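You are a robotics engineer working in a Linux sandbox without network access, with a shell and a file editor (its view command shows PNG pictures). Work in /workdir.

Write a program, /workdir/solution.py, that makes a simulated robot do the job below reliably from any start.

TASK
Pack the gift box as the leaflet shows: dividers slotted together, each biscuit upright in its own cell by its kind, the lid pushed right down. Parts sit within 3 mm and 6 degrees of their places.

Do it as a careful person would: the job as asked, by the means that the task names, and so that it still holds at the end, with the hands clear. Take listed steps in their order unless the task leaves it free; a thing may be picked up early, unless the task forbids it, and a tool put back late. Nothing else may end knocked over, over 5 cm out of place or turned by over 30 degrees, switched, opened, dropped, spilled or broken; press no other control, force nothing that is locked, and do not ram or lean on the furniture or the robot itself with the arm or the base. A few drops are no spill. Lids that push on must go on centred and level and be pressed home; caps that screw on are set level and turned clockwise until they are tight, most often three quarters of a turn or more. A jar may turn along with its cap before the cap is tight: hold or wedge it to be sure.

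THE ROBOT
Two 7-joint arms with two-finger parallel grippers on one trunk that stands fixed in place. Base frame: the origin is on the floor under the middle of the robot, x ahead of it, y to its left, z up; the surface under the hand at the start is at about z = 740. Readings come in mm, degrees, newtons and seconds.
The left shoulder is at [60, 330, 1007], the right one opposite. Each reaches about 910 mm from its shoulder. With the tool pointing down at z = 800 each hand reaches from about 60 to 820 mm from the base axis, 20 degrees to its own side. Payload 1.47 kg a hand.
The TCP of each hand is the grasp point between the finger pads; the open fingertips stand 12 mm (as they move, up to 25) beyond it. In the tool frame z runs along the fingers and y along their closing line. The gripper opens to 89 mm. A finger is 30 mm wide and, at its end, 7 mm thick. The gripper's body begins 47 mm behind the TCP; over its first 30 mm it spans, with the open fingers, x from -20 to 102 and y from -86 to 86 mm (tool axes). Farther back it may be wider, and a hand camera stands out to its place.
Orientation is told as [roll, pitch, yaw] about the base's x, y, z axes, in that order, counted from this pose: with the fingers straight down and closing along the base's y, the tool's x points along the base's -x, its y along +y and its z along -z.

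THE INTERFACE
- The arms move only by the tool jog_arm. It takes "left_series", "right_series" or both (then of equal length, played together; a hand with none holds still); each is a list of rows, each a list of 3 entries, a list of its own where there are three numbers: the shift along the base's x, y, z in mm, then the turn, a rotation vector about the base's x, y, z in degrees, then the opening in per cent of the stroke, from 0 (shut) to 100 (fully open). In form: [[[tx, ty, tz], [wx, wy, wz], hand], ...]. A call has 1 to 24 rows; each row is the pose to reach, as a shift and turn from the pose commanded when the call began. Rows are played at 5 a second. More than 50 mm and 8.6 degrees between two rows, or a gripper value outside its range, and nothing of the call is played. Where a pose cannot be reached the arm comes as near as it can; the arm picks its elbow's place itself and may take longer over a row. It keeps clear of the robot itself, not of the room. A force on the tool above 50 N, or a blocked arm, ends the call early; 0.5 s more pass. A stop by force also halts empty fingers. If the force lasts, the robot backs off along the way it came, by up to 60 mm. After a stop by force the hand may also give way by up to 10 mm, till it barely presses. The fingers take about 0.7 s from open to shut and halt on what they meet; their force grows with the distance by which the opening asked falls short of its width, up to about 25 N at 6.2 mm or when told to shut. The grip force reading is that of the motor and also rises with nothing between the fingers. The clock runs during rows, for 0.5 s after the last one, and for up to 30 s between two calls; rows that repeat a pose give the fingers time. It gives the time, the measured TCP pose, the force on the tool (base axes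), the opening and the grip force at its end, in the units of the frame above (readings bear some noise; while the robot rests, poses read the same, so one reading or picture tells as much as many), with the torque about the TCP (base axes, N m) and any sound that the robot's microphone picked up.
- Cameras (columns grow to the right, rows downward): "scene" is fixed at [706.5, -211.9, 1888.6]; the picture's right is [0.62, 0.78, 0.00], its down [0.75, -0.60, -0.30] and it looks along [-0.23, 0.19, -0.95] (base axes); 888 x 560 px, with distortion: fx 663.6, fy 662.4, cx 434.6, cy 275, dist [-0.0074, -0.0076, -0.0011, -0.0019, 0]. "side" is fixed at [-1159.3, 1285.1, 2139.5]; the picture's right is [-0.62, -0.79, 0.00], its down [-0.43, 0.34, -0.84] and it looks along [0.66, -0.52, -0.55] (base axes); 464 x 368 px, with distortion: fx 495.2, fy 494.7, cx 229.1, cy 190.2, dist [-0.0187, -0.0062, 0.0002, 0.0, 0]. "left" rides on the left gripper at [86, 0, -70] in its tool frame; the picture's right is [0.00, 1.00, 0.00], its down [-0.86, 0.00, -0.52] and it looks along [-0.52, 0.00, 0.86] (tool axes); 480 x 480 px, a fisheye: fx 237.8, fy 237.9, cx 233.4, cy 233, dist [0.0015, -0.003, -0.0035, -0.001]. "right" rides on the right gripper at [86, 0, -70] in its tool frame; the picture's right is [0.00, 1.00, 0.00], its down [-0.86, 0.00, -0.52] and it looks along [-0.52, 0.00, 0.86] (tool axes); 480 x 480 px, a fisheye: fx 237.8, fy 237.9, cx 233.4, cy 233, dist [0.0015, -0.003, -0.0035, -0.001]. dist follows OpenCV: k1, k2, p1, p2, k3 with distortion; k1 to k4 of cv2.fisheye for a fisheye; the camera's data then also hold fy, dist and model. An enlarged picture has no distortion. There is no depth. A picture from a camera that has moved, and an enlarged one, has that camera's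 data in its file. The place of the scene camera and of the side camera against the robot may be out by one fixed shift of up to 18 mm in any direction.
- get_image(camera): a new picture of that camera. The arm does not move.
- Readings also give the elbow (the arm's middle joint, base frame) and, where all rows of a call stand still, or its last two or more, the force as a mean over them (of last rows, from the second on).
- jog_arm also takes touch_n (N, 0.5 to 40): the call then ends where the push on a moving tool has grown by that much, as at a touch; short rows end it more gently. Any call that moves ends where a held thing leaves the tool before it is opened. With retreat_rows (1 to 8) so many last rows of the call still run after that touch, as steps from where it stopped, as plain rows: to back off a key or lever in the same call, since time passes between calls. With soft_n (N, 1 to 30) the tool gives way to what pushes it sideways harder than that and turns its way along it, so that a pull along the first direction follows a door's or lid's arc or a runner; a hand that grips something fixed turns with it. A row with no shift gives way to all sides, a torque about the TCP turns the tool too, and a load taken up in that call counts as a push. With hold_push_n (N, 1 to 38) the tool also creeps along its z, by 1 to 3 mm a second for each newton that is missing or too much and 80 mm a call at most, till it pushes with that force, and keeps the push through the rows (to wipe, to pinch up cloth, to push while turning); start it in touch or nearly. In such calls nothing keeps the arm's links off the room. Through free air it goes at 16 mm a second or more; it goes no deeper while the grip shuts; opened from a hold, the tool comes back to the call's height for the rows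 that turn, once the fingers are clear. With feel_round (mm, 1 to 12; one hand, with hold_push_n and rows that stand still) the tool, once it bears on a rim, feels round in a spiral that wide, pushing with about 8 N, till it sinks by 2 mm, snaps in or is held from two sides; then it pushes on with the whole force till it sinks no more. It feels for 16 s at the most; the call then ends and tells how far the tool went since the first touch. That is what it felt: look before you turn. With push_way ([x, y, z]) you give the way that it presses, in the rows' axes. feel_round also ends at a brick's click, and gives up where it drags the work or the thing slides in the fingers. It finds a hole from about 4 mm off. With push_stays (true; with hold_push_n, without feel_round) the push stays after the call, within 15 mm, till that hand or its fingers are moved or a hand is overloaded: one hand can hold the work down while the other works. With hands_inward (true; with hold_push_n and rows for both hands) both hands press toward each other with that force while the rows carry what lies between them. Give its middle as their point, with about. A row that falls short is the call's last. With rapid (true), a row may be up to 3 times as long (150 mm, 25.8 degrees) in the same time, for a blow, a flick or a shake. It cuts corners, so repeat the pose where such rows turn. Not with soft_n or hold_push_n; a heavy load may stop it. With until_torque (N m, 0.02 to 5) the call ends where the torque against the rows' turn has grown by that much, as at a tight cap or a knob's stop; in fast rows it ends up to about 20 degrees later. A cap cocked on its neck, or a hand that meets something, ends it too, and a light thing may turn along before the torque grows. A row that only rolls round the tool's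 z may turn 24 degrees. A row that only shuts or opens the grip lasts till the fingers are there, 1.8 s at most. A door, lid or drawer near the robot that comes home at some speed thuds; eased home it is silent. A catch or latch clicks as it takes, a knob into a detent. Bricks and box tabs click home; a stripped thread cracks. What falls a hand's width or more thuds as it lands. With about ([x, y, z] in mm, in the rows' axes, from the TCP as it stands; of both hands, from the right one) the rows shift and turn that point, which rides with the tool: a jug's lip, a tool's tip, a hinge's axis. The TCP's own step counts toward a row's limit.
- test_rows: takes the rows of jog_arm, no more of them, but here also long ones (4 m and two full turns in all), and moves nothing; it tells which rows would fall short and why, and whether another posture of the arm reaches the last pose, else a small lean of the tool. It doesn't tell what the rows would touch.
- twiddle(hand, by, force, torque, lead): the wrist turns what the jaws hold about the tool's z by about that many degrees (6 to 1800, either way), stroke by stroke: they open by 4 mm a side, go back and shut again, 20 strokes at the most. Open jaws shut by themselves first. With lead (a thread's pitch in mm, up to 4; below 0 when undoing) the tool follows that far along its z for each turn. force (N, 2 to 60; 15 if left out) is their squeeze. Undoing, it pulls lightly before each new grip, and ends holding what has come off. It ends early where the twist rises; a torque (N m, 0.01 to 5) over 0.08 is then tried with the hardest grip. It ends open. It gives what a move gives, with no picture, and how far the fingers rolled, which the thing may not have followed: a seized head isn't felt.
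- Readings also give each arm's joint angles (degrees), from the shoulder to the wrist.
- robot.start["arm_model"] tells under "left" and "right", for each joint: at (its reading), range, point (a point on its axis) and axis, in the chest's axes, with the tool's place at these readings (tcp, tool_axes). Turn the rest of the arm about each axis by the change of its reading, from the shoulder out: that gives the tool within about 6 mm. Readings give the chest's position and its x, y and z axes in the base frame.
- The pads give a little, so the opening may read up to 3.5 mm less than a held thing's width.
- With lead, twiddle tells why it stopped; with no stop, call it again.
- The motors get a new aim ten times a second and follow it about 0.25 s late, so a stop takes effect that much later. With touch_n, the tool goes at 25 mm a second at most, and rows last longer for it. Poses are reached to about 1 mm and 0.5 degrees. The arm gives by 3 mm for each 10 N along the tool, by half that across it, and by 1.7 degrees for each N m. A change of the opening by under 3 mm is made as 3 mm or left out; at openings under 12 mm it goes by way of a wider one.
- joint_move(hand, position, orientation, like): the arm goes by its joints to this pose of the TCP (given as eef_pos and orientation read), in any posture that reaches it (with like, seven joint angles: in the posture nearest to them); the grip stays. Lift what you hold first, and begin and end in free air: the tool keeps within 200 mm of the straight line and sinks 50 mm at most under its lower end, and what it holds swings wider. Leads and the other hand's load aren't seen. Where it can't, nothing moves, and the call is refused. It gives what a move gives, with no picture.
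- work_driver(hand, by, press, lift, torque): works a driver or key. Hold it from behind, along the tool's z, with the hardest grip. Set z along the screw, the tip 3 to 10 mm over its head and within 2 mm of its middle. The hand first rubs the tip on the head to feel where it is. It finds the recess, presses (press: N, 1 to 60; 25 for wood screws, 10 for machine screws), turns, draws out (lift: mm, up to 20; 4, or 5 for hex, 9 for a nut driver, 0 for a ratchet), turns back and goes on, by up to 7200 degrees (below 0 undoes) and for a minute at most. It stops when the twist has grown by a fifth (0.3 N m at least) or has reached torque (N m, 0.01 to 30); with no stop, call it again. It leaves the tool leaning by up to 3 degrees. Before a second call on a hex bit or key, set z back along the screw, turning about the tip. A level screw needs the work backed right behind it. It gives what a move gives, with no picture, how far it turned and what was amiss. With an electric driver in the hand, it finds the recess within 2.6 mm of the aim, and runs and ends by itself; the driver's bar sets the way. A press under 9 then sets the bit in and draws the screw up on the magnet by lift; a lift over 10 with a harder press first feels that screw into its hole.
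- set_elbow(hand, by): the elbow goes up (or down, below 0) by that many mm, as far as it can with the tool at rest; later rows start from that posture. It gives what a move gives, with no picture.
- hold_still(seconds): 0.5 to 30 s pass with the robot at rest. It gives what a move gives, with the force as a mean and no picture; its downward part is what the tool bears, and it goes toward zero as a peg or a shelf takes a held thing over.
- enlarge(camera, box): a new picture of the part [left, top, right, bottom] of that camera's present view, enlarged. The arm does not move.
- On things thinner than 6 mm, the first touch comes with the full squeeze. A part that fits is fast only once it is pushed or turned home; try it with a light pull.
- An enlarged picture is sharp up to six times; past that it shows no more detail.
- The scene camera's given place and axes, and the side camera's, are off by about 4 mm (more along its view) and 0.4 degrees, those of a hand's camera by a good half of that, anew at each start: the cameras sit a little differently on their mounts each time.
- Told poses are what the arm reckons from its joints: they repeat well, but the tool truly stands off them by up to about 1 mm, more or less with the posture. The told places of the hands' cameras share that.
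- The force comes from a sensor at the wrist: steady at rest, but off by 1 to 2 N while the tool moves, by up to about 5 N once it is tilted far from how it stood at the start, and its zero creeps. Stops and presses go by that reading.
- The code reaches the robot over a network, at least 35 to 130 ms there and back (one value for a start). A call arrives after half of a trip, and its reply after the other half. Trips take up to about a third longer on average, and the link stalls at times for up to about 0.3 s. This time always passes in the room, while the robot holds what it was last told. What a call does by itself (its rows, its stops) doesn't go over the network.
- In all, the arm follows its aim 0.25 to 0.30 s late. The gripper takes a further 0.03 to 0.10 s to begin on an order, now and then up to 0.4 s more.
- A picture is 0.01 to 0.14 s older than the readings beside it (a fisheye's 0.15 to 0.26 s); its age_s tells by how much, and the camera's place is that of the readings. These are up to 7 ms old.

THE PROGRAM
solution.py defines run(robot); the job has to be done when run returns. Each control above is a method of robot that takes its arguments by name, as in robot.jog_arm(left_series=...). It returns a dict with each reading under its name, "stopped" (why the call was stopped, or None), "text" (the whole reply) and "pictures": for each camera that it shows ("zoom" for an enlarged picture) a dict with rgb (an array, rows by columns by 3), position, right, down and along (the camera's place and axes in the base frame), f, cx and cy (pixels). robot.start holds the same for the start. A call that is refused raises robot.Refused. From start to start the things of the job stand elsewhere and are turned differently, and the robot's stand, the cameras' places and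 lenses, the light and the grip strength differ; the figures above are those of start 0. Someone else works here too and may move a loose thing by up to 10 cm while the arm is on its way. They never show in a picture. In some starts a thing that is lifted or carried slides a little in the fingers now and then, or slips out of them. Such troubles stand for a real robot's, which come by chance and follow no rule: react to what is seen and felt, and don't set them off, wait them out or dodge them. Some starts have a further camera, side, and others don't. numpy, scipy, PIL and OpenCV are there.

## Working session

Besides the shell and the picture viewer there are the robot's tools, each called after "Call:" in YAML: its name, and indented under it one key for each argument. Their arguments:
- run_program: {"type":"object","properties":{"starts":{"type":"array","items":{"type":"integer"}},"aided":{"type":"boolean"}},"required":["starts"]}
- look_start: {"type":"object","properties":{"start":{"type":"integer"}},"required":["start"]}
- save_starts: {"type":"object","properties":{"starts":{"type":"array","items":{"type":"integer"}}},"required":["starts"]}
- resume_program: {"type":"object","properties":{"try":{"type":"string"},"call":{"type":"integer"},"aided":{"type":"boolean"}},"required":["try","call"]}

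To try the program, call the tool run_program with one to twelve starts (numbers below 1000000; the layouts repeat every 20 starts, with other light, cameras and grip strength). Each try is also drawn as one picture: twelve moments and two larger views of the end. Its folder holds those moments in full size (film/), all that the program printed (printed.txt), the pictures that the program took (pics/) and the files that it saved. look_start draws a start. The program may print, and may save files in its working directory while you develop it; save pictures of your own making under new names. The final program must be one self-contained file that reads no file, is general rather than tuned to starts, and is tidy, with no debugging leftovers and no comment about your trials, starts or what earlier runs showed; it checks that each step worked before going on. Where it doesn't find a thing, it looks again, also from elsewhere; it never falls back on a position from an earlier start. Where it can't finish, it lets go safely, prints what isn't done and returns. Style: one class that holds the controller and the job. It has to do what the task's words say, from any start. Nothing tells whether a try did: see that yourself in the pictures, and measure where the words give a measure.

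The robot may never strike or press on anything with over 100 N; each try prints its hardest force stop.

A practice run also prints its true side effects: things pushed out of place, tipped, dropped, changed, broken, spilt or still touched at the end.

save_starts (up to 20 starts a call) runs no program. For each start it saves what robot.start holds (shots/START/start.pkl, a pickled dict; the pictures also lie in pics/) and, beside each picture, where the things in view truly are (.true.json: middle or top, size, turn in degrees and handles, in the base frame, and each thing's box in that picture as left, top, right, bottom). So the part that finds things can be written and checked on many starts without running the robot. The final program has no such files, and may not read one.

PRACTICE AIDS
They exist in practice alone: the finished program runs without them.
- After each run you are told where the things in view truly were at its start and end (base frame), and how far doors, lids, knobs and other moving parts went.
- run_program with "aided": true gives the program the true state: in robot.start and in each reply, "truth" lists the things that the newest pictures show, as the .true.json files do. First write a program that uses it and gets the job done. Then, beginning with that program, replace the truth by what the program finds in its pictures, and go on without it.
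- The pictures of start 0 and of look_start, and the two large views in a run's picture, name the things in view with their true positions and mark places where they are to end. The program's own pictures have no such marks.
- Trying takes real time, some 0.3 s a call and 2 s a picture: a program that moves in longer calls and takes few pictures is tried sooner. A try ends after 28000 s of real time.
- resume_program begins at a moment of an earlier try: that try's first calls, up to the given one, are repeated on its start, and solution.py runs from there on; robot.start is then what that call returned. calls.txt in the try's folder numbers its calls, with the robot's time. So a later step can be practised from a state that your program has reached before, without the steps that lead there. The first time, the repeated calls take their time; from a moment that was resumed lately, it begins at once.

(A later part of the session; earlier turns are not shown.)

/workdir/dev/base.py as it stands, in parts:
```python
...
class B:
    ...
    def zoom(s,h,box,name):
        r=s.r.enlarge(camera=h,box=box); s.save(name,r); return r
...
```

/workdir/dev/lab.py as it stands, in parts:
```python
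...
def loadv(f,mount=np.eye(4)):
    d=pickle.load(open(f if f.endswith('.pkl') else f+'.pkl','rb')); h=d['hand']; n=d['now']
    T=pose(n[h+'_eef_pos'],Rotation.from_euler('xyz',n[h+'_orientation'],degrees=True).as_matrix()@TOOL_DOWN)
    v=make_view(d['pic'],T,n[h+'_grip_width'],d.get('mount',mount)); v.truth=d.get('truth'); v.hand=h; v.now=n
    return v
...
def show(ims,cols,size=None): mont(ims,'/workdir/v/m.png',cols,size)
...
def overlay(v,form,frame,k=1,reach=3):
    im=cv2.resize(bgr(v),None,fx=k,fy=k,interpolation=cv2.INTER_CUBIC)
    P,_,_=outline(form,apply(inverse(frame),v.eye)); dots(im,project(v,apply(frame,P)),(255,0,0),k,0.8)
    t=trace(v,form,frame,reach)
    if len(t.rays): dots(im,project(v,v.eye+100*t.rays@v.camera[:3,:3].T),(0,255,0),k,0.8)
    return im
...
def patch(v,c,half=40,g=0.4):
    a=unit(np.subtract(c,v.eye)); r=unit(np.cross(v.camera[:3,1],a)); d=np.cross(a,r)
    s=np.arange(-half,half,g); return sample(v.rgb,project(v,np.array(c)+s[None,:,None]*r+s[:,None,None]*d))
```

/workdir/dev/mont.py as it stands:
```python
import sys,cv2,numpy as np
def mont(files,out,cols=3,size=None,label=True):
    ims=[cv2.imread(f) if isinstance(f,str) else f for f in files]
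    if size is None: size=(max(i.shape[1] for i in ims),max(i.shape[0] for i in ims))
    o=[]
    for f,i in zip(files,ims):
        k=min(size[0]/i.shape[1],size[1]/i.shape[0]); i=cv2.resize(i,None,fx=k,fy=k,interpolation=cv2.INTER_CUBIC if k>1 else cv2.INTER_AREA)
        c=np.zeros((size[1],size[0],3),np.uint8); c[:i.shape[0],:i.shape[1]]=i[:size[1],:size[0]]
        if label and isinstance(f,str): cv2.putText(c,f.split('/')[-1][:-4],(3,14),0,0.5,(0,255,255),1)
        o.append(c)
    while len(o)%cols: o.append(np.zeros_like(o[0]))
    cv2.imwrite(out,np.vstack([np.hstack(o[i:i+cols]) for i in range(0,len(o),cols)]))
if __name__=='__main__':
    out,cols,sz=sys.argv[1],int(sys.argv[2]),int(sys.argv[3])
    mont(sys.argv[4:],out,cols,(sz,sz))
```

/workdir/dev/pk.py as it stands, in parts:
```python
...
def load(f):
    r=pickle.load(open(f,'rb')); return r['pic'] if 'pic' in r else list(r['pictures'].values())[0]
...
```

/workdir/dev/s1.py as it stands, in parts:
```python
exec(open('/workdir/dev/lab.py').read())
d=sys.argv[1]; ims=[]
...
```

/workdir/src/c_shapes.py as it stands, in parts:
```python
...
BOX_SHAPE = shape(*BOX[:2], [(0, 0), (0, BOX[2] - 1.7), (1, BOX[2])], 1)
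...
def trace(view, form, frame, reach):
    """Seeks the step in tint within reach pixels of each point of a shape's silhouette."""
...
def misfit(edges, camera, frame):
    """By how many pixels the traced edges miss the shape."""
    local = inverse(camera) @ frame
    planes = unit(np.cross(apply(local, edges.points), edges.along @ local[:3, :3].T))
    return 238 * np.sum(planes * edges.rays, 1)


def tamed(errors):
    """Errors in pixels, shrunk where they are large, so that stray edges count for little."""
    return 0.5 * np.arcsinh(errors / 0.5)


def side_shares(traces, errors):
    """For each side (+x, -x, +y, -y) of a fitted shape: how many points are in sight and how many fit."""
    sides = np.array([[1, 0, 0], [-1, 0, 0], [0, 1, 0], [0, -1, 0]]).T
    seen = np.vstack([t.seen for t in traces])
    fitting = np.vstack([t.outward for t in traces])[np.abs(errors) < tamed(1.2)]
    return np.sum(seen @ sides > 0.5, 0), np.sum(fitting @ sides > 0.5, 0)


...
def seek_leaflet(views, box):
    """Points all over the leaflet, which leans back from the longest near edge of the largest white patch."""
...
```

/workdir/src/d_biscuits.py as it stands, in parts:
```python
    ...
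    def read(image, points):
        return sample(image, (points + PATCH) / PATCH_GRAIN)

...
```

```bash
cd /workdir; awk '/> centre_biscuits/{f=1} f' runs/021_start46/log.txt | cut -c1-200 | grep -v "seek_biscuits\|see_box" | sed -n '1,170p'
```

```text
 624.9 > centre_biscuits right
 626.6   look v112 call 432 right T(432.1 -33.1 870.2|-88.0 t0.2) w 0.0 J3 3
 626.6   fit_shape [v112] S212 T(507.3 23.6 740.0|1.8 t0.0) = T(507.1 23.5 740.0|1.8 t0.0)
 626.6   fit_biscuit [v112] chocolate [429.  72. 760.] = B(chocolate [428.9  74.  760. ] t0 s0.68)
 626.6   fit_biscuit [v112] chocolate [432.2 -29.9 760. ] = B(chocolate [431.4 -28.8 760. ] t0 s0.57)
 626.6   fit_biscuit [v112] vanilla [430.6  21.  760. ] = B(vanilla [429.4  22.2 760. ] t0 s0.77)
 626.6 > drag_biscuit right [428.9  74.  760. ] [429.  72. 760.]
 628.6   call 434 right [429.3, 73.3, 802.4] [0.4, 0.0, -88.0] F [0.7, 0.2, 1.1] M [-0.04, 0.11, 0.0] w 0.0 
 635.5 < drag_biscuit = None
 635.5 > drag_biscuit right [429.4  22.2 760. ] [430.6  21.  760. ]
 636.8   call 439 right [429.8, 22.6, 803.0] [0.3, -0.1, -88.1] F [0.4, 0.3, 1.1] M [-0.06, 0.07, 0.0] w 0.0 
 643.7 < drag_biscuit = None
 646.0   look v113 call 445 right T(432.3 -33.7 870.0|-88.0 t0.2) w 0.0 J3 2
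 646.0   fit_shape [v113] S212 T(507.1 23.5 740.0|1.8 t0.0) = T(507.3 23.5 740.0|1.8 t0.0)
 646.0   fit_biscuit [v113] chocolate [429.2  72.  760. ] = B(chocolate [428.5  70.6 760. ] t0 s0.67)
 646.0   fit_biscuit [v113] chocolate [432.4 -29.9 760. ] = B(chocolate [431.5 -28.3 760. ] t0 s0.53)
 646.0   fit_biscuit [v113] vanilla [430.8  21.1 760. ] = B(vanilla [430.3  20.8 760. ] t0 s0.78)
 646.0 > drag_biscuit right [431.5 -28.3 760. ] [432.4 -29.9 760. ]
 647.5   call 447 right [431.6, -28.6, 802.9] [0.4, -0.1, -88.0] F [1.0, 0.4, 1.1] M [-0.08, 0.17, 0.01] w 0.0 
 654.4 < drag_biscuit = None
 656.5   look v114 call 453 right T(432.7 -33.8 869.3|-88.0 t0.2) w 0.0 J3 3
 656.5   fit_shape [v114] S212 T(507.3 23.5 740.0|1.8 t0.0) = T(506.8 23.3 740.0|1.8 t0.0)
 656.5   fit_biscuit [v114] chocolate [428.7  71.9 760. ] = B(chocolate [428.7  70.9 760. ] t0 s0.66)
 656.5   fit_biscuit [v114] chocolate [431.9 -30.  760. ] = B(chocolate [431.5 -30.2 760. ] t0 s0.52)
 656.5   fit_biscuit [v114] vanilla [430.3  21.  760. ] = B(vanilla [429.7  20.8 760. ] t0 s0.77)
 658.2   look v115 call 455 right T(483.0 -32.5 870.8|-88.4 t0.3) w 0.0 J3 2
 658.2   fit_shape [v115] S212 T(506.8 23.3 740.0|1.8 t0.0) = T(507.4 24.0 740.0|1.8 t0.0)
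 658.2   fit_biscuit [v115] vanilla [483.5 -27.8 760. ] = B(vanilla [484.2 -27.5 760. ] t0 s0.74)
 658.2   fit_biscuit [v115] pistachio [480.2  74.2 760. ] = B(pistachio [480.4  74.1 760. ] t0 s0.92)
 658.2   fit_biscuit [v115] pistachio [481.9  23.2 760. ] = B(pistachio [482.7  24.1 760. ] t0 s0.90)
 659.8   look v116 call 457 right T(535.1 -30.6 869.6|-88.4 t0.3) w 0.0 J3 1
 659.8   fit_shape [v116] S212 T(507.4 24.0 740.0|1.8 t0.0) = T(507.1 23.7 740.0|1.8 t0.0)
 659.8   fit_biscuit [v116] vanilla [531.   75.5 760. ] = B(vanilla [531.4  75.9 760. ] t0 s0.71)
 659.8   fit_biscuit [v116] pistachio [534.2 -26.5 760. ] = B(pistachio [534.7 -27.2 760. ] t0 s0.93)
 659.8   fit_biscuit [v116] pistachio [532.6  24.5 760. ] = B(pistachio [532.   25.2 760. ] t0 s0.91)
 661.5   look v117 call 459 right T(584.7 -28.5 869.3|-88.2 t0.3) w 0.0 J3 1
 661.5   fit_shape [v117] S212 T(507.1 23.7 740.0|1.8 t0.0) = T(506.3 24.2 740.0|1.9 t0.0)
 661.5   fit_biscuit [v117] chocolate [581.1  77.7 760. ] = B(chocolate [579.1  78.3 760. ] t0 s0.55)
 661.5   fit_biscuit [v117] chocolate [584.4 -24.3 760. ] = B(chocolate [584.7 -22.6 760. ] t0 s0.39)
 661.5   fit_biscuit [v117] vanilla [582.8  26.7 760. ] = B(vanilla [581.5  27.6 760. ] t0 s0.70)
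 661.5 > drag_biscuit right [579.1  78.3 760. ] [581.1  77.7 760. ]
 663.5   call 461 right [579.2, 78.5, 803.0] [0.2, 0.1, -88.1] F [0.6, 0.3, 1.2] M [-0.03, 0.09, 0.0] w 0.0 
 670.4 < drag_biscuit = None
 670.4 > drag_biscuit right [581.5  27.6 760. ] [582.8  26.7 760. ]
 671.6   call 466 right [581.8, 28.3, 803.0] [0.0, 0.1, -88.1] F [0.9, 0.1, 1.2] M [-0.02, 0.16, -0.01] w 0.0 
 678.6 < drag_biscuit = None
 680.9   look v118 call 472 right T(584.5 -28.8 869.9|-88.1 t0.1) w 0.0 J3 3
 680.9   fit_shape [v118] S212 T(506.3 24.2 740.0|1.9 t0.0) = T(507.1 23.7 740.0|1.8 t0.0)
 680.9   fit_biscuit [v118] chocolate [582.  77. 760.] = B(chocolate [579.7  75.3 760. ] t0 s0.60)
 680.9   fit_biscuit [v118] chocolate [585.2 -24.9 760. ] = B(chocolate [585.5 -24.4 760. ] t0 s0.38)
 680.9   fit_biscuit [v118] vanilla [583.6  26.1 760. ] = B(vanilla [582.6  26.2 760. ] t0 s0.70)
 680.9 > drag_biscuit right [579.7  75.3 760. ] [582.  77. 760.]
 682.7   call 474 right [580.9, 75.1, 803.4] [-0.1, 0.0, -88.1] F [0.9, -0.1, 1.2] M [0.0, 0.14, -0.01] w 0.0 
 689.8 < drag_biscuit = None
 692.3   look v119 call 480 right T(585.6 -29.2 869.8|-88.3 t0.2) w 0.0 J3 4
 692.3   fit_shape [v119] S212 T(507.1 23.7 740.0|1.8 t0.0) = T(507.7 23.9 740.0|1.8 t0.0)
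 692.3   fit_biscuit [v119] chocolate [582.6  77.2 760. ] = B(chocolate [580.6  76.1 760. ] t0 s0.59)
 692.3   fit_biscuit [v119] chocolate [585.7 -24.7 760. ] = B(chocolate [586.3 -24.1 760. ] t0 s0.36)
 692.3   fit_biscuit [v119] vanilla [584.1  26.3 760. ] = B(vanilla [582.8  26.4 760. ] t0 s0.70)
 692.3 > drag_biscuit right [580.6  76.1 760. ] [582.6  77.2 760. ]
 694.3   call 482 right [580.6, 75.5, 802.7] [0.1, -0.1, -88.2] F [0.8, 0.3, 0.9] M [-0.06, 0.14, 0.0] w 0.0 
 701.3 < drag_biscuit = None
 703.8   look v120 call 488 right T(585.9 -29.1 869.7|-88.2 t0.3) w 0.0 J3 6
 703.8   fit_shape [v120] S212 T(507.7 23.9 740.0|1.8 t0.0) = T(507.2 23.7 740.0|1.7 t0.0)
 703.8   fit_biscuit [v120] chocolate [582.1  76.9 760. ] = B(chocolate [582.7  78.  760. ] t0 s0.50)
 703.8   fit_biscuit [v120] chocolate [585.2 -25.  760. ] = B(chocolate [584.1 -24.6 760. ] t0 s0.39)
 703.8   fit_biscuit [v120] vanilla [583.7  25.9 760. ] = B(vanilla [582.6  26.3 760. ] t0 s0.71)
 705.3   look v121 call 490 right T(585.1 -27.6 870.7|-88.2 t0.3) w 0.0 J3 6
 705.3   fit_shape [v121] S212 T(507.2 23.7 740.0|1.7 t0.0) = T(507.0 24.5 740.0|1.8 t0.0)
 705.3   fit_biscuit [v121] chocolate [581.9  77.8 760. ] = B(chocolate [581.3  78.8 760. ] t0 s0.51)
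 705.3   fit_biscuit [v121] chocolate [585.1 -24.1 760. ] = B(chocolate [585.9 -23.9 760. ] t0 s0.38)
 705.3   fit_biscuit [v121] vanilla [583.5  26.9 760. ] = B(vanilla [582.1  27.  760. ] t0 s0.67)
 705.3 < centre_biscuits = None
 705.3 < pack_biscuits = None
 705.3 > pack_lid
 707.2   look v122 call 492 right T(508.7 -31.5 929.7|-88.5 t0.4) w 40.0 J3 8
 707.2   fit_shape [v122] S212 T(507.0 24.5 740.0|1.8 t0.0) = T(507.7 24.1 740.0|1.9 t0.0)
 707.2 > fetch_lid right
 710.0   look v123 call 494 right T(419.9 -355.8 1059.5|-90.2 t0.0) w 40.0 J3 -11
 710.0   fit_shape [v123] S220 T(597.6 -224.2 750.0|87.0 t0.0) = T(601.4 -224.0 746.9|87.6 t1.3)
 710.0   seek_frame v123 = T(601.4 -224.0 746.9|87.6 t1.3)
 710.0 > measure_lid right T(601.4 -224.0 746.9|-92.4 t1.3)
 712.5   look v124 call 496 right T(602.7 -282.2 908.2|-91.9 t1.5) w 40.0 J3 -8
 713.9   look v125 call 498 right T(603.2 -224.0 843.2|-92.7 t1.2) w 40.0 J3 -8
 713.9   fit_shape [v124 v125] S220 T(601.4 -224.0 746.9|-92.4 t1.3) = T(599.1 -220.7 748.8|-92.3 t0.9)
 713.9 < measure_lid = T(599.1 -220.7 748.8|-92.3 t0.9)
 715.1   call 500 right [600.0, -220.4, 799.1] [-0.6, -0.7, -92.3] F [0.9, 0.1, 1.1] M [-0.03, 0.16, 0.0] w 40.0 
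 720.2 < fetch_lid = T(0.2 0.0 50.7|0.0 t0.3)
 720.2 > put_lid_on right T(0.2 0.0 50.7|0.0 t0.3)
 723.5   look v126 call 504 right T(507.0 23.9 857.4|2.1 t0.3) w 18.0 J3 14 HELD gift box [ 1.5  0.1 96.4] yaw -0.1 tilt 0 F 20.3
 723.5   fit_shape [v126] S220 T(507.1 23.9 806.7|2.1 t0.2) = T(507.8 24.5 807.4|1.9 t0.2)
 724.7   call 506 right [507.0, 23.7, 811.3] [-0.2, -0.4, 2.0] F [0.6, -0.6, 1.9] M [0.0, 0.02, -0.06] w 18.0 stopped in row 10 (right hand): the force on the tool changed by as much as was asked; the
 727.3   call 507 right [507.2, 24.0, 811.3] [-0.1, -0.5, 2.0] F [1.0, 0.1, 1.5] M [0.07, 0.14, 0.01] w 18.0 stopped in row 4 (right hand): the force on the tool changed by as much as was asked; the c
 729.7 > measure_lid right T(507.7 24.1 761.5|1.9 t0.0)
 732.4   look v127 call 511 right T(566.9 25.6 922.1|2.0 t0.1) w 40.3 J3 14
 733.7   look v128 call 513 right T(508.5 23.8 857.6|1.5 t0.3) w 40.3 J3 15
 733.7   fit_shape [v127 v128] S220 T(507.7 24.1 761.5|1.9 t0.0) = T(507.9 24.1 760.7|1.7 t0.9)
 733.7 < measure_lid = T(507.9 24.1 760.7|1.7 t0.9)
 733.7 < put_lid_on = True
 733.7 < pack_lid = None
```

```bash
cd /workdir; cat dev/held.py; ls runs; grep -h "left the tool" runs/*/log.txt | cut -c1-200 | head -20; grep -c HELD runs/*/log.txt
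```

```text
import sys,re,numpy as np
for r in sys.argv[1:]:
    out=[]
    for l in open(r+'/log.txt'):
        m=re.search(r'look v(\d+).*HELD (\w+).*\[(.*)\] yaw (\S+) tilt (\S+) F (\S+)',l)
        if m:
            p=np.array(m[3].split(),float)
            if np.linalg.norm(p[:2])>30: continue
            z=23 if m[2] in('long','short') else 27.5
            if abs(p[2]-z)>1.5 or abs(p[0])>2 or float(m[5])>2: out.append(f'v{m[1]} {m[2][:4]} {p} t{m[5]}')
        if 'thud' in l or 'left the' in l or 'leaves' in l or 'slip' in l: out.append(l[:200])
    print(r[-7:],*out,sep=' | ')
002_start0
003_start0
004_start0
005_start0
006_start0
007_start0
008_start0
009_start0
010_start22
010_start26
010_start35
011_start20
011_start21
011_start23
011_start24
011_start25
011_start27
011_start28
011_start29
011_start30
012_start31
012_start32
012_start33
012_start34
012_start36
012_start37
012_start38
012_start39
013_start40
013_start43
014_start40
014_start43
015_start43
016_start43
017_start43
018_start43
019_start41
019_start44
019_start45
019_start47
019_start48
019_start51
019_start53
019_start56
020_start53
021_start44
021_start46
021_start56
 613.6   call 72 left [396.9, 53.4, 817.2] [0.0, 0.0, 168.8] F [-0.1, -0.5, -0.1] M [0.08, -0.02, 0.0] w 29.6 stopped in row 3 (left hand): the held thing left the tool; the commanded pose is now the 
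 631.8   call 86 left [347.2, 62.8, 816.7] [0.0, 0.1, 168.7] F [0.1, -0.8, 0.0] M [0.12, 0.01, 0.01] w 28.9 stopped in row 3 (left hand): the held thing left the tool; the commanded pose is now the me
 116.1   call 70 right [428.7, -240.8, 841.6] [0.1, 0.1, -89.9] F [-0.1, 0.1, 0.0] M [0.0, -0.01, 0.0] w 0.0 stopped in row 4 (right hand): the held thing left the tool; the commanded pose is now the 
 342.1   call 229 left [472.9, 91.8, 927.1] [0.0, 0.2, 135.0] F [0.0, -0.2, -0.4] M [0.03, -0.01, -0.01] w 34.4 stopped in row 4 (left hand): the held thing left the tool; the commanded pose is now th
1373.7   call 1004 left [383.9, 300.5, 841.8] [-0.3, 0.0, 80.5] F [0.5, 0.5, -0.1] M [-0.08, 0.09, -0.03] w 34.0 stopped in row 3 (left hand): the held thing left the tool; the commanded pose is now t
1460.7   call 1073 left [526.0, 216.8, 848.3] [0.1, 0.2, 118.3] F [0.3, 0.4, 0.1] M [-0.07, 0.05, -0.03] w 34.0 stopped in row 7 (left hand): the held thing left the tool; the commanded pose is now th
1596.2   call 1171 left [468.2, 70.1, 841.3] [0.2, -0.3, 163.2] F [0.7, 0.2, 0.0] M [-0.03, 0.1, -0.02] w 34.4 stopped in row 2 (left hand): the held thing left the tool; the commanded pose is now the
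runs/013_start40/log.txt:0
runs/013_start43/log.txt:0
runs/014_start40/log.txt:0
runs/014_start43/log.txt:0
runs/015_start43/log.txt:0
runs/016_start43/log.txt:0
runs/017_start43/log.txt:0
runs/018_start43/log.txt:0
runs/019_start41/log.txt:32
runs/019_start44/log.txt:6
runs/019_start45/log.txt:0
runs/019_start47/log.txt:20
runs/019_start48/log.txt:10
runs/019_start51/log.txt:20
runs/019_start53/log.txt:30
runs/019_start56/log.txt:21
runs/020_start53/log.txt:0
runs/021_start44/log.txt:10
runs/021_start46/log.txt:18
runs/021_start56/log.txt:89
```

```bash
cd /workdir; grep -n "HELD\|< take_\|left the tool\|turn_bis\|meet\|pass_over" runs/021_start56/log.txt runs/021_start46/log.txt | cut -c12-200 | grep -v "^.*HELD short div \[[0-9][0-9]" | awk '{print}' | sed 's/log.txt:[0-9]*://; s/call [0-9]* //' | awk 'BEGIN{p=0} /< take_/{print; p=1; next} /HELD/{if(p){print; p=0}; next} {print}' | cut -c1-170
```

```text
art56/  65.2 < take_divider = T(-0.5 0.0 35.1|0.0 t0.0)
art56/  67.9   look v13 right T(530.0 23.3 836.4|-17.5 t0.2) w 2.4 J3 21 HELD long divi [-0.  -0.3 23.4] yaw -0.5 tilt 0 F 19.8
art56/  91.2 < take_divider = T(0.1 0.0 34.8|0.0 t0.0)
art56/  94.0   look v17 right T(547.1 73.3 835.6|-17.8 t0.3) w 2.4 J3 24 HELD long divi [-0.1 -0.3 22.6] yaw -0.2 tilt 0 F 19.7
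art56/ 118.1 < take_divider = T(0.4 0.0 34.9|0.0 t0.0)
art56/ 120.4   look v21 right T(539.5 48.1 836.7|-107.7 t0.2) w 2.4 J3 19 HELD short div [-0.   0.5 22.7] yaw -0.3 tilt 0 F 20.4
art56/ 143.3 < take_divider = T(0.6 0.0 35.6|0.0 t0.0)
art56/ 145.7   look v25 right T(491.2 64.2 837.4|-107.3 t0.4) w 2.4 J3 19 HELD short div [ 0.9  0.4 23.4] yaw 0.3 tilt 1 F 19.1
art56/ 168.4 < take_divider = T(-0.2 0.0 35.1|0.0 t0.0)
art56/ 170.7   look v29 right T(588.6 33.6 836.8|-106.7 t0.2) w 2.4 J3 12 HELD short div [ 0.5  0.2 22.8] yaw -0.3 tilt 0 F 20.1
art56/ 205.5 < take_biscuit = T(0.2 0.0 26.9|0.0 t0.3)
art56/ 208.6   look v35 left T(451.6 22.5 841.8|73.0 t0.2) w 39.6 J3 17 HELD chocolate [-0.4  0.7 26.8] yaw 48.0 tilt 0 F 12.0
art56/ 239.4 < take_biscuit = T(0.1 0.0 27.7|0.0 t0.1)
art56/ 242.1   look v41 left T(482.7 118.8 842.1|72.8 t0.5) w 39.2 J3 13 HELD chocolate [-0.4  0.  28.1] yaw 47.2 tilt 1 F 9.7
art56/ 271.8 < take_biscuit = T(0.3 0.0 27.5|0.0 t0.1)
art56/ 275.4   look v47 left T(600.2 -22.6 842.2|73.6 t0.2) w 39.2 J3 10 HELD chocolate [ 0.3  0.1 28.2] yaw -16.6 tilt 0 F 9.8
art56/ 307.2 < take_biscuit = T(0.9 0.0 26.9|0.0 t14.9)
art56/ 338.4 < take_biscuit = T(-0.4 0.0 27.4|0.0 t0.1)
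art56/ 342.1   look v59 left T(467.9 70.5 841.6|163.1 t0.1) w 39.2 J3 6 HELD vanilla s [-1.7  1.  27.6] yaw -48.1 tilt 0 F 9.7
art56/ 342.1   left [472.9, 91.8, 927.1] [0.0, 0.2, 135.0] F [0.0, -0.2, -0.4] M [0.03, -0.01, -0.01] w 34.4 stopped in row 4 (left hand): the held thing left the tool;
art56/ 372.2 < take_biscuit = T(-0.5 0.0 26.9|0.0 t0.2)
art56/ 374.9   look v67 left T(469.2 69.8 841.6|163.2 t0.2) w 40.0 J3 -9 HELD vanilla s [-2.3  0.4 27.6] yaw -19.2 tilt 0 F 4.4
art56/ 420.1 < take_biscuit = T(0.5 0.0 28.1|0.0 t0.0)
art56/ 422.9   look v75 left T(468.2 70.0 842.1|163.2 t0.1) w 38.8 J3 -6 HELD vanilla s [-1.8  1.6 29.1] yaw -15.2 tilt 0 F 9.7
art56/ 467.3 < take_biscuit = T(0.0 0.0 28.2|0.0 t0.4)
art56/ 470.0   look v83 left T(469.2 70.3 843.3|163.0 t0.4) w 38.8 J3 -4 HELD vanilla s [-1.9  1.1 29.3] yaw -15.0 tilt 0 F 9.1
art56/ 513.1 < take_biscuit = T(-0.4 0.0 27.5|0.0 t0.0)
art56/ 516.0   look v91 left T(469.2 70.0 842.5|162.8 t0.2) w 40.4 J3 -1 HELD vanilla s [-2.1  0.7 27.5] yaw -5.8 tilt 0 F 5.5
art56/ 559.9 < take_biscuit = T(-0.3 0.0 27.5|0.0 t0.3)
art56/ 562.8   look v99 left T(468.5 70.8 842.5|163.0 t0.2) w 38.8 J3 -1 HELD vanilla s [-1.3  1.3 27.5] yaw -15.0 tilt 0 F 9.8
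art56/ 607.9 < take_biscuit = T(-0.8 0.0 27.9|0.0 t0.1)
art56/ 610.8   look v107 left T(470.1 70.1 843.5|162.9 t0.2) w 38.8 J3 -1 HELD vanilla s [-1.9  0.8 28.5] yaw -14.9 tilt 0 F 10.1
art56/ 654.9 < take_biscuit = T(-0.2 0.0 27.5|0.0 t0.3)
art56/ 658.0   look v115 left T(469.5 70.4 842.2|163.4 t0.1) w 38.8 J3 -1 HELD vanilla s [-2.2  1.1 28.2] yaw -14.4 tilt 0 F 9.5
art56/ 702.2 < take_biscuit = T(0.3 0.0 28.3|0.0 t0.1)
art56/ 705.1   look v123 left T(468.3 70.6 843.4|163.2 t0.3) w 38.8 J3 -0 HELD vanilla s [-1.9  1.3 29.4] yaw -15.2 tilt 0 F 9.2
art56/ 749.5 < take_biscuit = T(0.0 0.0 27.7|0.0 t0.2)
art56/ 752.4   look v131 left T(468.5 69.9 841.8|163.1 t0.4) w 39.2 J3 0 HELD vanilla s [-1.3  1.2 27.8] yaw -15.1 tilt 0 F 9.7
art56/ 796.6 < take_biscuit = T(0.4 0.0 27.1|0.0 t0.1)
art56/ 799.5   look v139 left T(468.3 70.3 842.2|163.0 t0.0) w 39.2 J3 1 HELD vanilla s [-1.2  0.7 27.2] yaw -15.0 tilt 0 F 9.6
art56/ 843.9 < take_biscuit = T(-0.3 0.0 27.5|0.0 t0.0)
art56/ 846.9   look v147 left T(469.5 71.2 842.8|163.3 t0.1) w 38.8 J3 1 HELD vanilla s [-2.3  0.9 27.8] yaw -14.3 tilt 0 F 9.6
art56/ 890.7 < take_biscuit = T(-0.3 0.0 27.0|0.0 t0.0)
art56/ 893.6   look v155 left T(468.6 70.5 841.8|162.8 t0.0) w 39.2 J3 0 HELD vanilla s [-1.4  1.  27.8] yaw -15.8 tilt 0 F 10.0
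art56/ 937.5 < take_biscuit = T(0.7 0.0 27.7|0.0 t0.2)
art56/ 940.4   look v163 left T(467.9 70.8 842.6|162.9 t0.1) w 38.8 J3 1 HELD vanilla s [-0.6  1.  28.6] yaw -14.9 tilt 0 F 9.5
art56/ 985.0 < take_biscuit = T(-0.1 0.0 27.6|0.0 t0.1)
art56/ 987.9   look v171 left T(469.1 70.5 842.6|163.0 t0.1) w 38.8 J3 15 HELD vanilla s [-1.8  1.1 27.6] yaw 75.0 tilt 0 F 10.1
art56/1032.8 < take_biscuit = T(0.2 0.0 27.1|0.0 t0.0)
art56/1035.7   look v179 left T(468.7 70.4 842.3|162.8 t0.3) w 38.8 J3 14 HELD vanilla s [-1.7  0.9 28.3] yaw 75.2 tilt 0 F 9.7
art56/1081.3 < take_biscuit = T(-0.1 0.0 27.3|0.0 t0.2)
art56/1084.4   look v187 left T(468.9 70.8 841.3|163.2 t0.2) w 38.8 J3 13 HELD vanilla s [-1.7  1.4 28.3] yaw 74.8 tilt 0 F 9.7
art56/1130.3 < take_biscuit = T(-0.3 0.0 27.3|0.0 t0.2)
art56/1133.4   look v195 left T(468.9 70.5 841.5|162.9 t0.3) w 38.8 J3 13 HELD vanilla s [-1.7  0.9 27.5] yaw 75.1 tilt 1 F 9.7
art56/1181.2 < take_biscuit = T(0.1 0.0 27.2|0.0 t0.0)
art56/1184.2   look v204 left T(468.8 69.9 841.5|163.1 t0.2) w 39.2 J3 12 HELD vanilla s [-1.6  1.3 27.5] yaw 74.9 tilt 0 F 9.9
art56/1229.5 < take_biscuit = T(-0.8 0.0 27.9|0.0 t0.1)
art56/1232.6   look v212 left T(469.6 71.0 842.5|163.0 t0.1) w 38.8 J3 12 HELD vanilla s [-2.4  0.8 28.5] yaw 75.0 tilt 0 F 9.6
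art56/1278.4 < take_biscuit = T(0.2 0.0 28.2|0.0 t0.2)
art56/1281.5   look v220 left T(468.5 70.6 842.5|163.2 t0.2) w 38.8 J3 11 HELD vanilla s [-2.1  1.3 27.5] yaw 74.8 tilt 0 F 9.9
art56/1326.7 < take_biscuit = T(-0.0 0.0 28.0|0.0 t0.0)
art56/1329.6   look v229 left T(469.4 70.2 842.4|163.0 t0.3) w 38.8 J3 12 HELD vanilla s [-2.3  0.7 28.4] yaw 75.0 tilt 0 F 9.7
art56/1373.7   left [383.9, 300.5, 841.8] [-0.3, 0.0, 80.5] F [0.5, 0.5, -0.1] M [-0.08, 0.09, -0.03] w 34.0 stopped in row 3 (left hand): the held thing left the too
art56/1375.3 < take_biscuit = None
art56/1398.1 < take_biscuit = T(-0.2 0.0 27.2|0.0 t0.0)
art56/1401.0   look v242 left T(468.6 70.3 842.4|163.3 t0.2) w 38.8 J3 -2 HELD vanilla s [-2.5  0.9 27.4] yaw -15.3 tilt 0 F 10.1
art56/1444.7 < take_biscuit = T(-0.2 0.0 27.2|0.0 t0.0)
art56/1447.6   look v250 left T(468.7 70.4 841.8|163.0 t0.3) w 39.2 J3 -1 HELD vanilla s [-1.5  1.  26.8] yaw -15.0 tilt 0 F 10.0
art56/1460.7   left [526.0, 216.8, 848.3] [0.1, 0.2, 118.3] F [0.3, 0.4, 0.1] M [-0.07, 0.05, -0.03] w 34.0 stopped in row 7 (left hand): the held thing left the tool
art56/1490.1 < take_biscuit = T(0.2 0.0 27.7|0.0 t0.1)
art56/1493.4   look v258 left T(467.8 70.0 842.6|163.0 t0.2) w 39.6 J3 2 HELD vanilla s [-0.4  1.3 28.6] yaw 40.0 tilt 0 F 5.1
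art56/1539.5 < take_biscuit = T(0.0 0.0 27.0|0.0 t0.2)
art56/1542.8   look v266 left T(468.0 70.3 841.6|163.4 t0.4) w 38.8 J3 4 HELD vanilla s [-1.3  1.8 28.6] yaw 44.6 tilt 0 F 9.2
art56/1585.5 < take_biscuit = T(0.3 0.0 28.4|0.0 t0.2)
art56/1589.0   look v274 left T(468.3 71.5 844.0|163.3 t0.2) w 40.0 J3 6 HELD vanilla s [-0.8  1.9 29. ] yaw 53.7 tilt 0 F 9.8
art56/1596.2   left [468.2, 70.1, 841.3] [0.2, -0.3, 163.2] F [0.7, 0.2, 0.0] M [-0.03, 0.1, -0.02] w 34.4 stopped in row 2 (left hand): the held thing left the tool;
art46/  63.9 < take_divider = T(-0.1 0.0 35.2|0.0 t0.0)
art46/  67.2   look v13 right T(503.9 55.1 837.3|1.3 t0.1) w 2.3 J3 26 HELD long divi [ 0.9 -0.1 23.3] yaw -0.3 tilt 0 F 16.9
art46/  90.0 < take_divider = T(0.1 0.0 34.6|0.0 t0.0)
art46/  93.3   look v17 right T(505.2 1.1 836.5|1.3 t0.2) w 2.3 J3 29 HELD long divi [ 0.2  0.8 22.5] yaw -0.3 tilt 0 F 16.9
art46/ 116.0 < take_divider = T(0.3 0.0 34.8|0.0 t0.0)
art46/ 118.2   look v21 right T(505.3 27.1 836.4|-88.5 t0.1) w 2.3 J3 28 HELD short div [-0.1 -0.3 23.4] yaw 0.5 tilt 0 F 17.0
art46/ 142.2 < take_divider = T(-0.5 0.0 35.8|0.0 t0.0)
art46/ 144.4   look v26 right T(557.6 28.6 837.2|-88.1 t0.3) w 2.3 J3 22 HELD short div [-0.5 -0.7 24.2] yaw 0.1 tilt 0 F 16.3
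art46/ 166.6 < take_divider = T(-0.0 0.0 35.2|0.0 t0.0)
art46/ 168.8   look v30 right T(456.0 26.3 836.9|-88.9 t0.2) w 2.3 J3 25 HELD short div [-0.2 -1.1 22.9] yaw -0.1 tilt 0 F 16.8
art46/ 203.3 < take_biscuit = T(-0.1 0.0 27.2|0.0 t0.2)
art46/ 206.5   look v36 left T(582.4 77.8 841.5|91.9 t0.2) w 39.2 J3 8 HELD chocolate [ 0.7  0.5 27.5] yaw 14.1 tilt 0 F 10.3
art46/ 234.8 < take_biscuit = T(0.1 0.0 27.4|0.0 t0.0)
art46/ 238.3   look v42 left T(584.4 -23.0 842.9|92.1 t0.1) w 40.9 J3 9 HELD chocolate [ 0.9  0.4 26.9] yaw -3.1 tilt 0 F 5.3
art46/ 266.0 < take_biscuit = T(-0.5 0.0 27.6|0.0 t0.0)
art46/ 268.7   look v48 left T(427.4 72.8 841.5|92.0 t0.1) w 40.3 J3 8 HELD chocolate [-0.2  0.3 27.5] yaw 86.0 tilt 0 F 5.2
art46/ 297.3 < take_biscuit = T(-0.0 0.0 27.8|0.0 t0.1)
art46/ 300.7   look v54 left T(431.5 -29.1 842.8|1.8 t0.1) w 39.2 J3 15 HELD short div [-25.1  51.5  86.7] yaw -89.8 tilt 0 F 9.6
art46/ 328.8 < take_biscuit = T(0.5 0.0 27.4|0.0 t0.2)
art46/ 332.0   look v60 left T(584.0 29.5 841.5|2.1 t0.2) w 39.6 J3 9 HELD vanilla s [ 2.1 -0.4 27.5] yaw -48.1 tilt 0 F 10.6
art46/ 360.2 < take_biscuit = T(-0.3 0.0 27.5|0.0 t0.2)
art46/ 363.1   look v66 left T(430.0 23.1 842.3|2.0 t0.1) w 40.3 J3 12 HELD vanilla s [ 1.  -0.  27.3] yaw 4.0 tilt 0 F 5.2
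art46/ 391.2 < take_biscuit = T(-0.3 0.0 27.7|0.0 t0.0)
art46/ 393.4   look v72 left T(530.6 77.5 842.8|91.7 t0.1) w 40.3 J3 1 HELD vanilla s [ 0.4  0.6 27.8] yaw -32.7 tilt 0 F 12.5
art46/ 421.4 < take_biscuit = T(0.8 0.0 28.4|0.0 t0.3)
art46/ 424.2   look v78 left T(482.2 -25.7 843.2|91.6 t0.4) w 39.2 J3 -4 HELD long divi [-23.4 -26.3  87.4] yaw -89.6 tilt 0 F 10.2
art46/ 452.8 < take_biscuit = T(0.4 0.0 28.2|0.0 t0.1)
art46/ 455.2   look v84 left T(480.0 76.3 842.8|92.0 t0.1) w 40.3 J3 8 HELD pistachio [ 1.3 -0.  28.8] yaw 33.0 tilt 0 F 4.8
art46/ 481.3 < take_biscuit = T(0.1 0.0 27.7|0.0 t0.2)
art46/ 484.2   look v90 left T(534.3 -23.8 841.3|91.9 t0.1) w 40.0 J3 1 HELD pistachio [ 1.2  0.3 28.3] yaw 10.1 tilt 0 F 5.5
art46/ 524.1 < take_biscuit = T(0.3 0.0 21.2|0.0 t0.0)
art46/ 524.1 > turn_biscuit left T(0.3 0.0 21.2|0.0 t0.0)
art46/ 524.1 > meet left T(0.3 0.0 21.2|0.0 t0.0) [T(0.0 0.0 27.5|90.0 t0.0) T(0.0 0.0 27.5|-90.0 t0.0)] 58
art46/ 535.7 < meet = T(0.0 0.0 27.5|90.0 t0.0)
art46/ 541.1 > pass_over left T(399.7 -0.4 980.9|90.0 t90.0) True
art46/ 547.0 < pass_over = T(-0.0 0.0 27.6|90.3 t0.3)
art46/ 547.0 < turn_biscuit = [pistachio T(-0.0 0.0 27.6|90.3 t0.3)]
art46/ 552.3   look v100 right T(530.4 27.1 843.1|-88.2 t0.3) w 40.3 J3 10 HELD pistachio [ 0.8 -0.5 26.1] yaw -50.8 tilt 0 F 5.3
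art46/ 588.6 < take_biscuit = T(0.3 0.0 21.0|0.0 t0.1)
art46/ 588.6 > turn_biscuit left T(0.3 0.0 21.0|0.0 t0.1)
art46/ 588.6 > meet left T(0.3 0.0 21.0|0.0 t0.1) [T(0.0 0.0 27.5|90.0 t0.0) T(0.0 0.0 27.5|-90.0 t0.0)] 58
art46/ 600.5 < meet = T(0.0 0.0 27.5|90.0 t0.0)
art46/ 606.2 > pass_over left T(399.5 0.2 979.5|90.0 t90.0) True
art46/ 612.1 < pass_over = T(-0.4 0.0 27.6|90.1 t0.2)
art46/ 612.1 < turn_biscuit = [pistachio T(-0.4 0.0 27.6|90.1 t0.2)]
art46/ 617.4   look v110 right T(481.3 23.5 843.3|-88.3 t0.4) w 40.9 J3 1 HELD pistachio [ 0.4 -0.2 25.3] yaw -67.7 tilt 1 F 6.9
```

```bash
cd /workdir; ls v pics start0/pics | head -80; cat dev/rect.py | head -30
```

```text
pics:

start0/pics:
000_left.json
000_left.png
000_right.json
000_right.png
000_scene.json
000_scene.png
000_side.json
000_side.png

v:
left0.png
left1.png
m.png
right0.png
right1.png
scenes0.png
scenes1.png
scenes2.png
scenes3.png
scenes4.png
import sys; sys.path.insert(0,'/workdir/dev')
from vis0 import *
from mont import mont
def rect(v,T,xr,yr,k,corr=np.eye(4),grid=5):
    xs=np.arange(xr[0],xr[1],1/k); ys=np.arange(yr[1],yr[0],-1/k)
    X,Y=np.meshgrid(xs,ys); P=np.dstack([X,Y,0*X])
    uv=proj(v,app(inv(v['told']@corr)@T,P)).astype(np.float32)
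    im=cv2.remap(np.ascontiguousarray(v['raw'][:,:,::-1]),uv,None,cv2.INTER_CUBIC)
    im=np.clip(255*(im/255.)**0.75,0,255).astype(np.uint8); o=im.copy()
    for x in np.arange(np.ceil(xr[0]/grid)*grid,xr[1],grid):
        c=int(round((x-xr[0])*k)); cv2.line(o,(c,0),(c,im.shape[0]),(0,255,0),1)
    for y in np.arange(np.ceil(yr[0]/grid)*grid,yr[1],grid):
        c=int(round((yr[1]-y)*k)); cv2.line(o,(0,c),(im.shape[1],c),(0,255,0),1)
    im=cv2.addWeighted(im,0.7,o,0.3,0)
    for x in np.arange(np.ceil(xr[0]/grid/2)*grid*2,xr[1],grid*2): cv2.putText(im,'%g'%x,(int((x-xr[0])*k),im.shape[0]-3),0,0.4,(255,255,255),1)
    for y in np.arange(np.ceil(yr[0]/grid/2)*grid*2,yr[1],grid*2): cv2.putText(im,'%g'%y,(0,int((yr[1]-y)*k)),0,0.4,(255,255,255),1)
    return im
def plane(o,ex,ey):
    ex=np.array(ex,float);ey=np.array(ey,float); return pose(o,np.column_stack([ex,ey,np.cross(ex,ey)]))
```

```bash
cd /workdir; python3 - <<'E'
exec(open('/workdir/dev/lab.py').read())
v=loadv('/workdir/runs/021_start46/v1'); v2=loadv('/workdir/runs/021_start46/v2')
import pickle
box=pickle.load(open('/workdir/runs/021_start46/v12.pkl','rb'))['box']
P=seek_leaflet([v,v2],box); print(P.min(0),P.max(0))
c=P.mean(0)
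ims=[]
for w in (v,v2):
    im=patch(w,c,260,0.6); ims.append(np.clip(im[:,:,::-1],0,255).astype(np.uint8))
show(ims,2)
E
ls runs/00[2-9]_start0/pics | head -60
```

```text
[ 739.51 -253.83  740.  ] [1182.38   21.29 1004.88]
runs/002_start0/pics:
000_left.json
000_left.png
000_right.json
000_right.png
000_scene.json
000_scene.png
000_side.json
000_side.png
002_right.json
002_right.png
003_zoom.json
003_zoom.png
005_right.json
005_right.png
008_right.json
008_right.png
009_zoom.json
009_zoom.png
011_right.json
011_right.png
012_zoom.json
012_zoom.png
014_left.json
014_left.png
015_zoom.json
015_zoom.png

runs/003_start0/pics:
000_left.json
000_left.png
000_right.json
000_right.png
000_scene.json
000_scene.png
000_side.json
000_side.png
002_right.json
002_right.png
003_zoom.json
003_zoom.png
004_zoom.json
004_zoom.png
005_zoom.json
005_zoom.png
009_right.json
009_right.png
010_zoom.json
010_zoom.png
014_right.json
014_right.png
015_zoom.json
015_zoom.png
016_zoom.json
016_zoom.png
017_zoom.json
017_zoom.png
019_right.json
019_right.png
020_zoom.json
```

```bash
cd /workdir; python3 - <<'E'
exec(open('/workdir/dev/lab.py').read())
fs=sorted(glob.glob('/workdir/runs/00[23]_start0/pics/*zoom.png'))
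show([cv2.resize(cv2.imread(f),(480,360)) for f in fs[:9]],3)
print(fs)
E
```

```text
['/workdir/runs/002_start0/pics/003_zoom.png', '/workdir/runs/002_start0/pics/009_zoom.png', '/workdir/runs/002_start0/pics/012_zoom.png', '/workdir/runs/002_start0/pics/015_zoom.png', '/workdir/runs/003_start0/pics/003_zoom.png', '/workdir/runs/003_start0/pics/004_zoom.png', '/workdir/runs/003_start0/pics/005_zoom.png', '/workdir/runs/003_start0/pics/010_zoom.png', '/workdir/runs/003_start0/pics/015_zoom.png', '/workdir/runs/003_start0/pics/016_zoom.png', '/workdir/runs/003_start0/pics/017_zoom.png', '/workdir/runs/003_start0/pics/020_zoom.png', '/workdir/runs/003_start0/pics/026_zoom.png']
```

View /workdir/v/m.png

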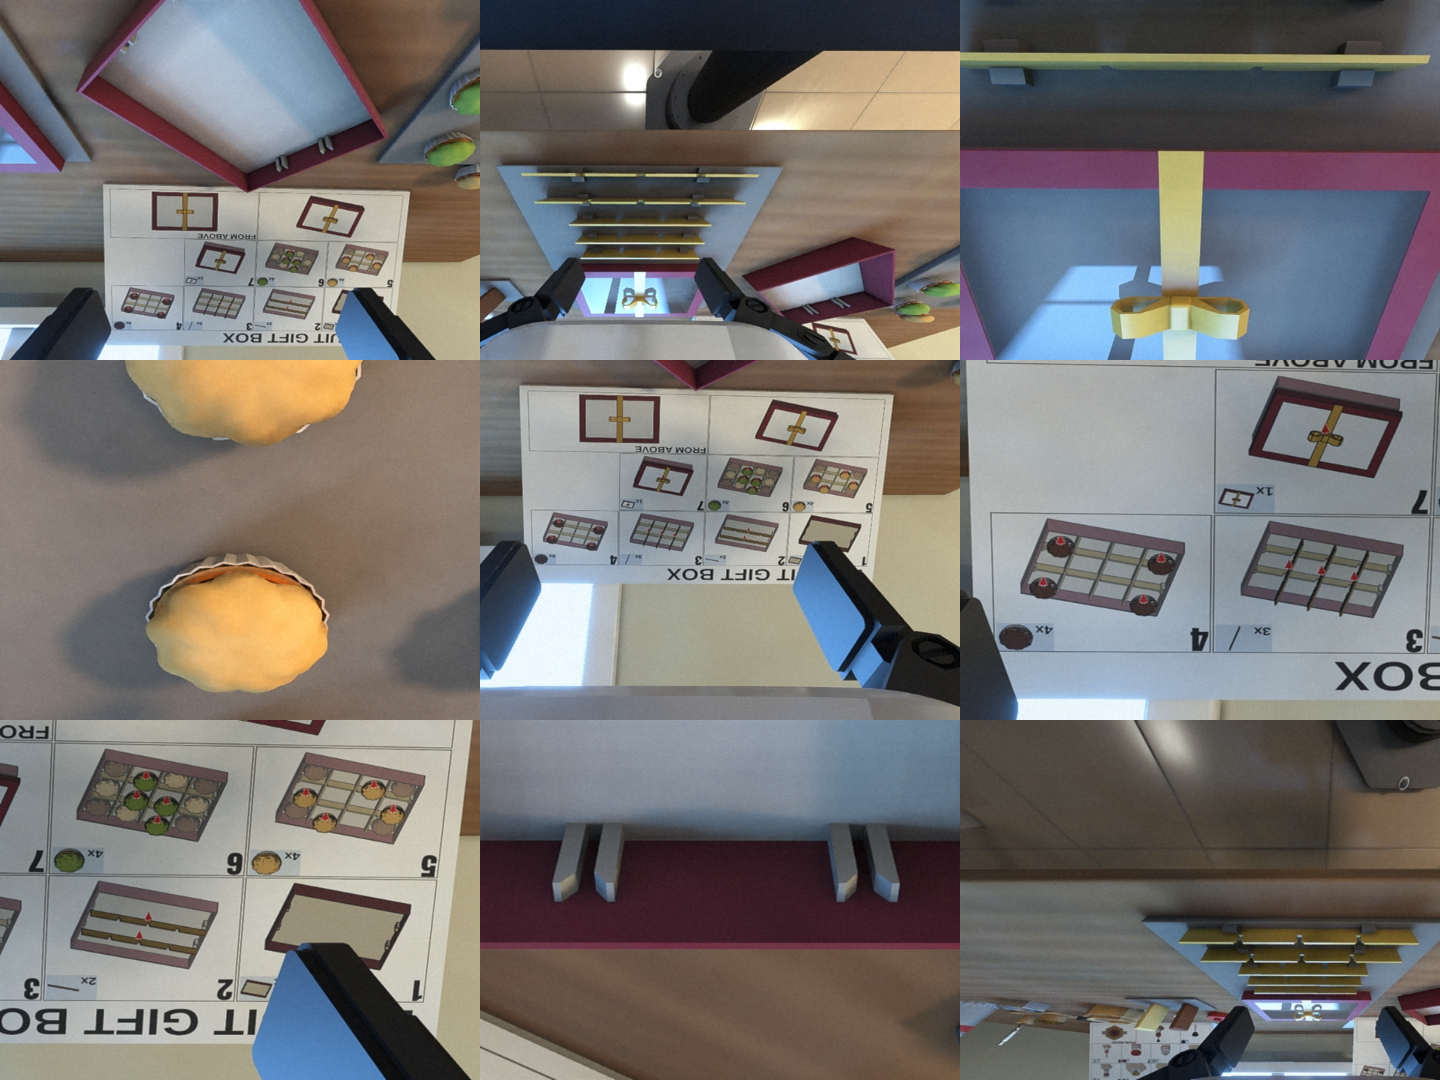

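```bash
cd /workdir; cat > /tmp/a.py <<'E'
exec(open('/workdir/dev/lab.py').read())
f='/workdir/runs/021_start56/v59'
v=loadv(f); box=pickle.load(open(f+'.pkl','rb'))['box']
t=trace(v,BOX_SHAPE,box,4); e=tamed(misfit(t,v.camera,box)); print(side_shares([t],e))
im=overlay(v,BOX_SHAPE,box,2,4); im[cv2.resize(v.free,None,fx=2,fy=2)<0.5]//=2
show([im],1)
for s in range(20):
    import json
    T=json.load(open(glob.glob(f'/workdir/shots/{s}/pics/*scene.true.json')[0]))
    T=T if isinstance(T,list) else T.get('things',T)
    print(s,[ (t['name'][:4],t.get('centre'),t.get('tilt')) for t in T if t.get('tilt',0)>4 or 'gift box'==t['name']])
E
python3 /tmp/a.py
```

```text
(array([33,  0, 55, 55]), array([ 7,  0, 53, 41]))
0 [('gift', [531.0, 58.0, 761.0], 0)]
1 [('gift', [475.0, 105.0, 761.0], 0)]
2 [('gift', [475.0, 91.0, 761.0], 0), ('choc', [285.0, 474.0, 762.0], 29)]
3 [('gift', [484.0, -52.0, 761.0], 0)]
4 [('gift', [452.0, 55.0, 761.0], 0)]
5 [('gift', [512.0, 45.0, 761.0], 0)]
6 [('gift', [503.0, 29.0, 761.0], 0), ('pist', [392.0, 140.0, 756.0], 180), ('pist', [647.0, 138.0, 756.0], 180)]
7 [('gift', [506.0, 16.0, 761.0], 0)]
8 [('gift', [430.0, 90.0, 761.0], 0)]
9 [('gift', [572.0, 84.0, 761.0], 0), ('pist', [442.0, 243.0, 762.0], 27)]
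10 [('gift', [581.0, -1.0, 761.0], 0), ('pist', [705.0, 136.0, 761.0], 22)]
11 [('gift', [535.0, 14.0, 761.0], 0)]
12 [('gift', [485.0, 6.0, 761.0], 0), ('choc', [281.0, 377.0, 761.0], 23)]
13 [('gift', [423.0, 53.0, 761.0], 0)]
14 [('gift', [553.0, 107.0, 761.0], 0), ('pist', [374.0, 237.0, 762.0], 27)]
15 [('gift', [537.0, -21.0, 761.0], 0), ('pist', [298.0, 137.0, 761.0], 23), ('choc', [488.0, 485.0, 756.0], 180)]
16 [('gift', [538.0, 48.0, 761.0], 0)]
17 [('gift', [485.0, -59.0, 761.0], 0), ('pist', [352.0, 83.0, 762.0], 29), ('choc', [401.0, 386.0, 762.0], 27)]
18 [('gift', [477.0, -34.0, 761.0], 0)]
19 [('gift', [506.0, 102.0, 761.0], 0), ('pist', [347.0, 237.0, 762.0], 24)]
```

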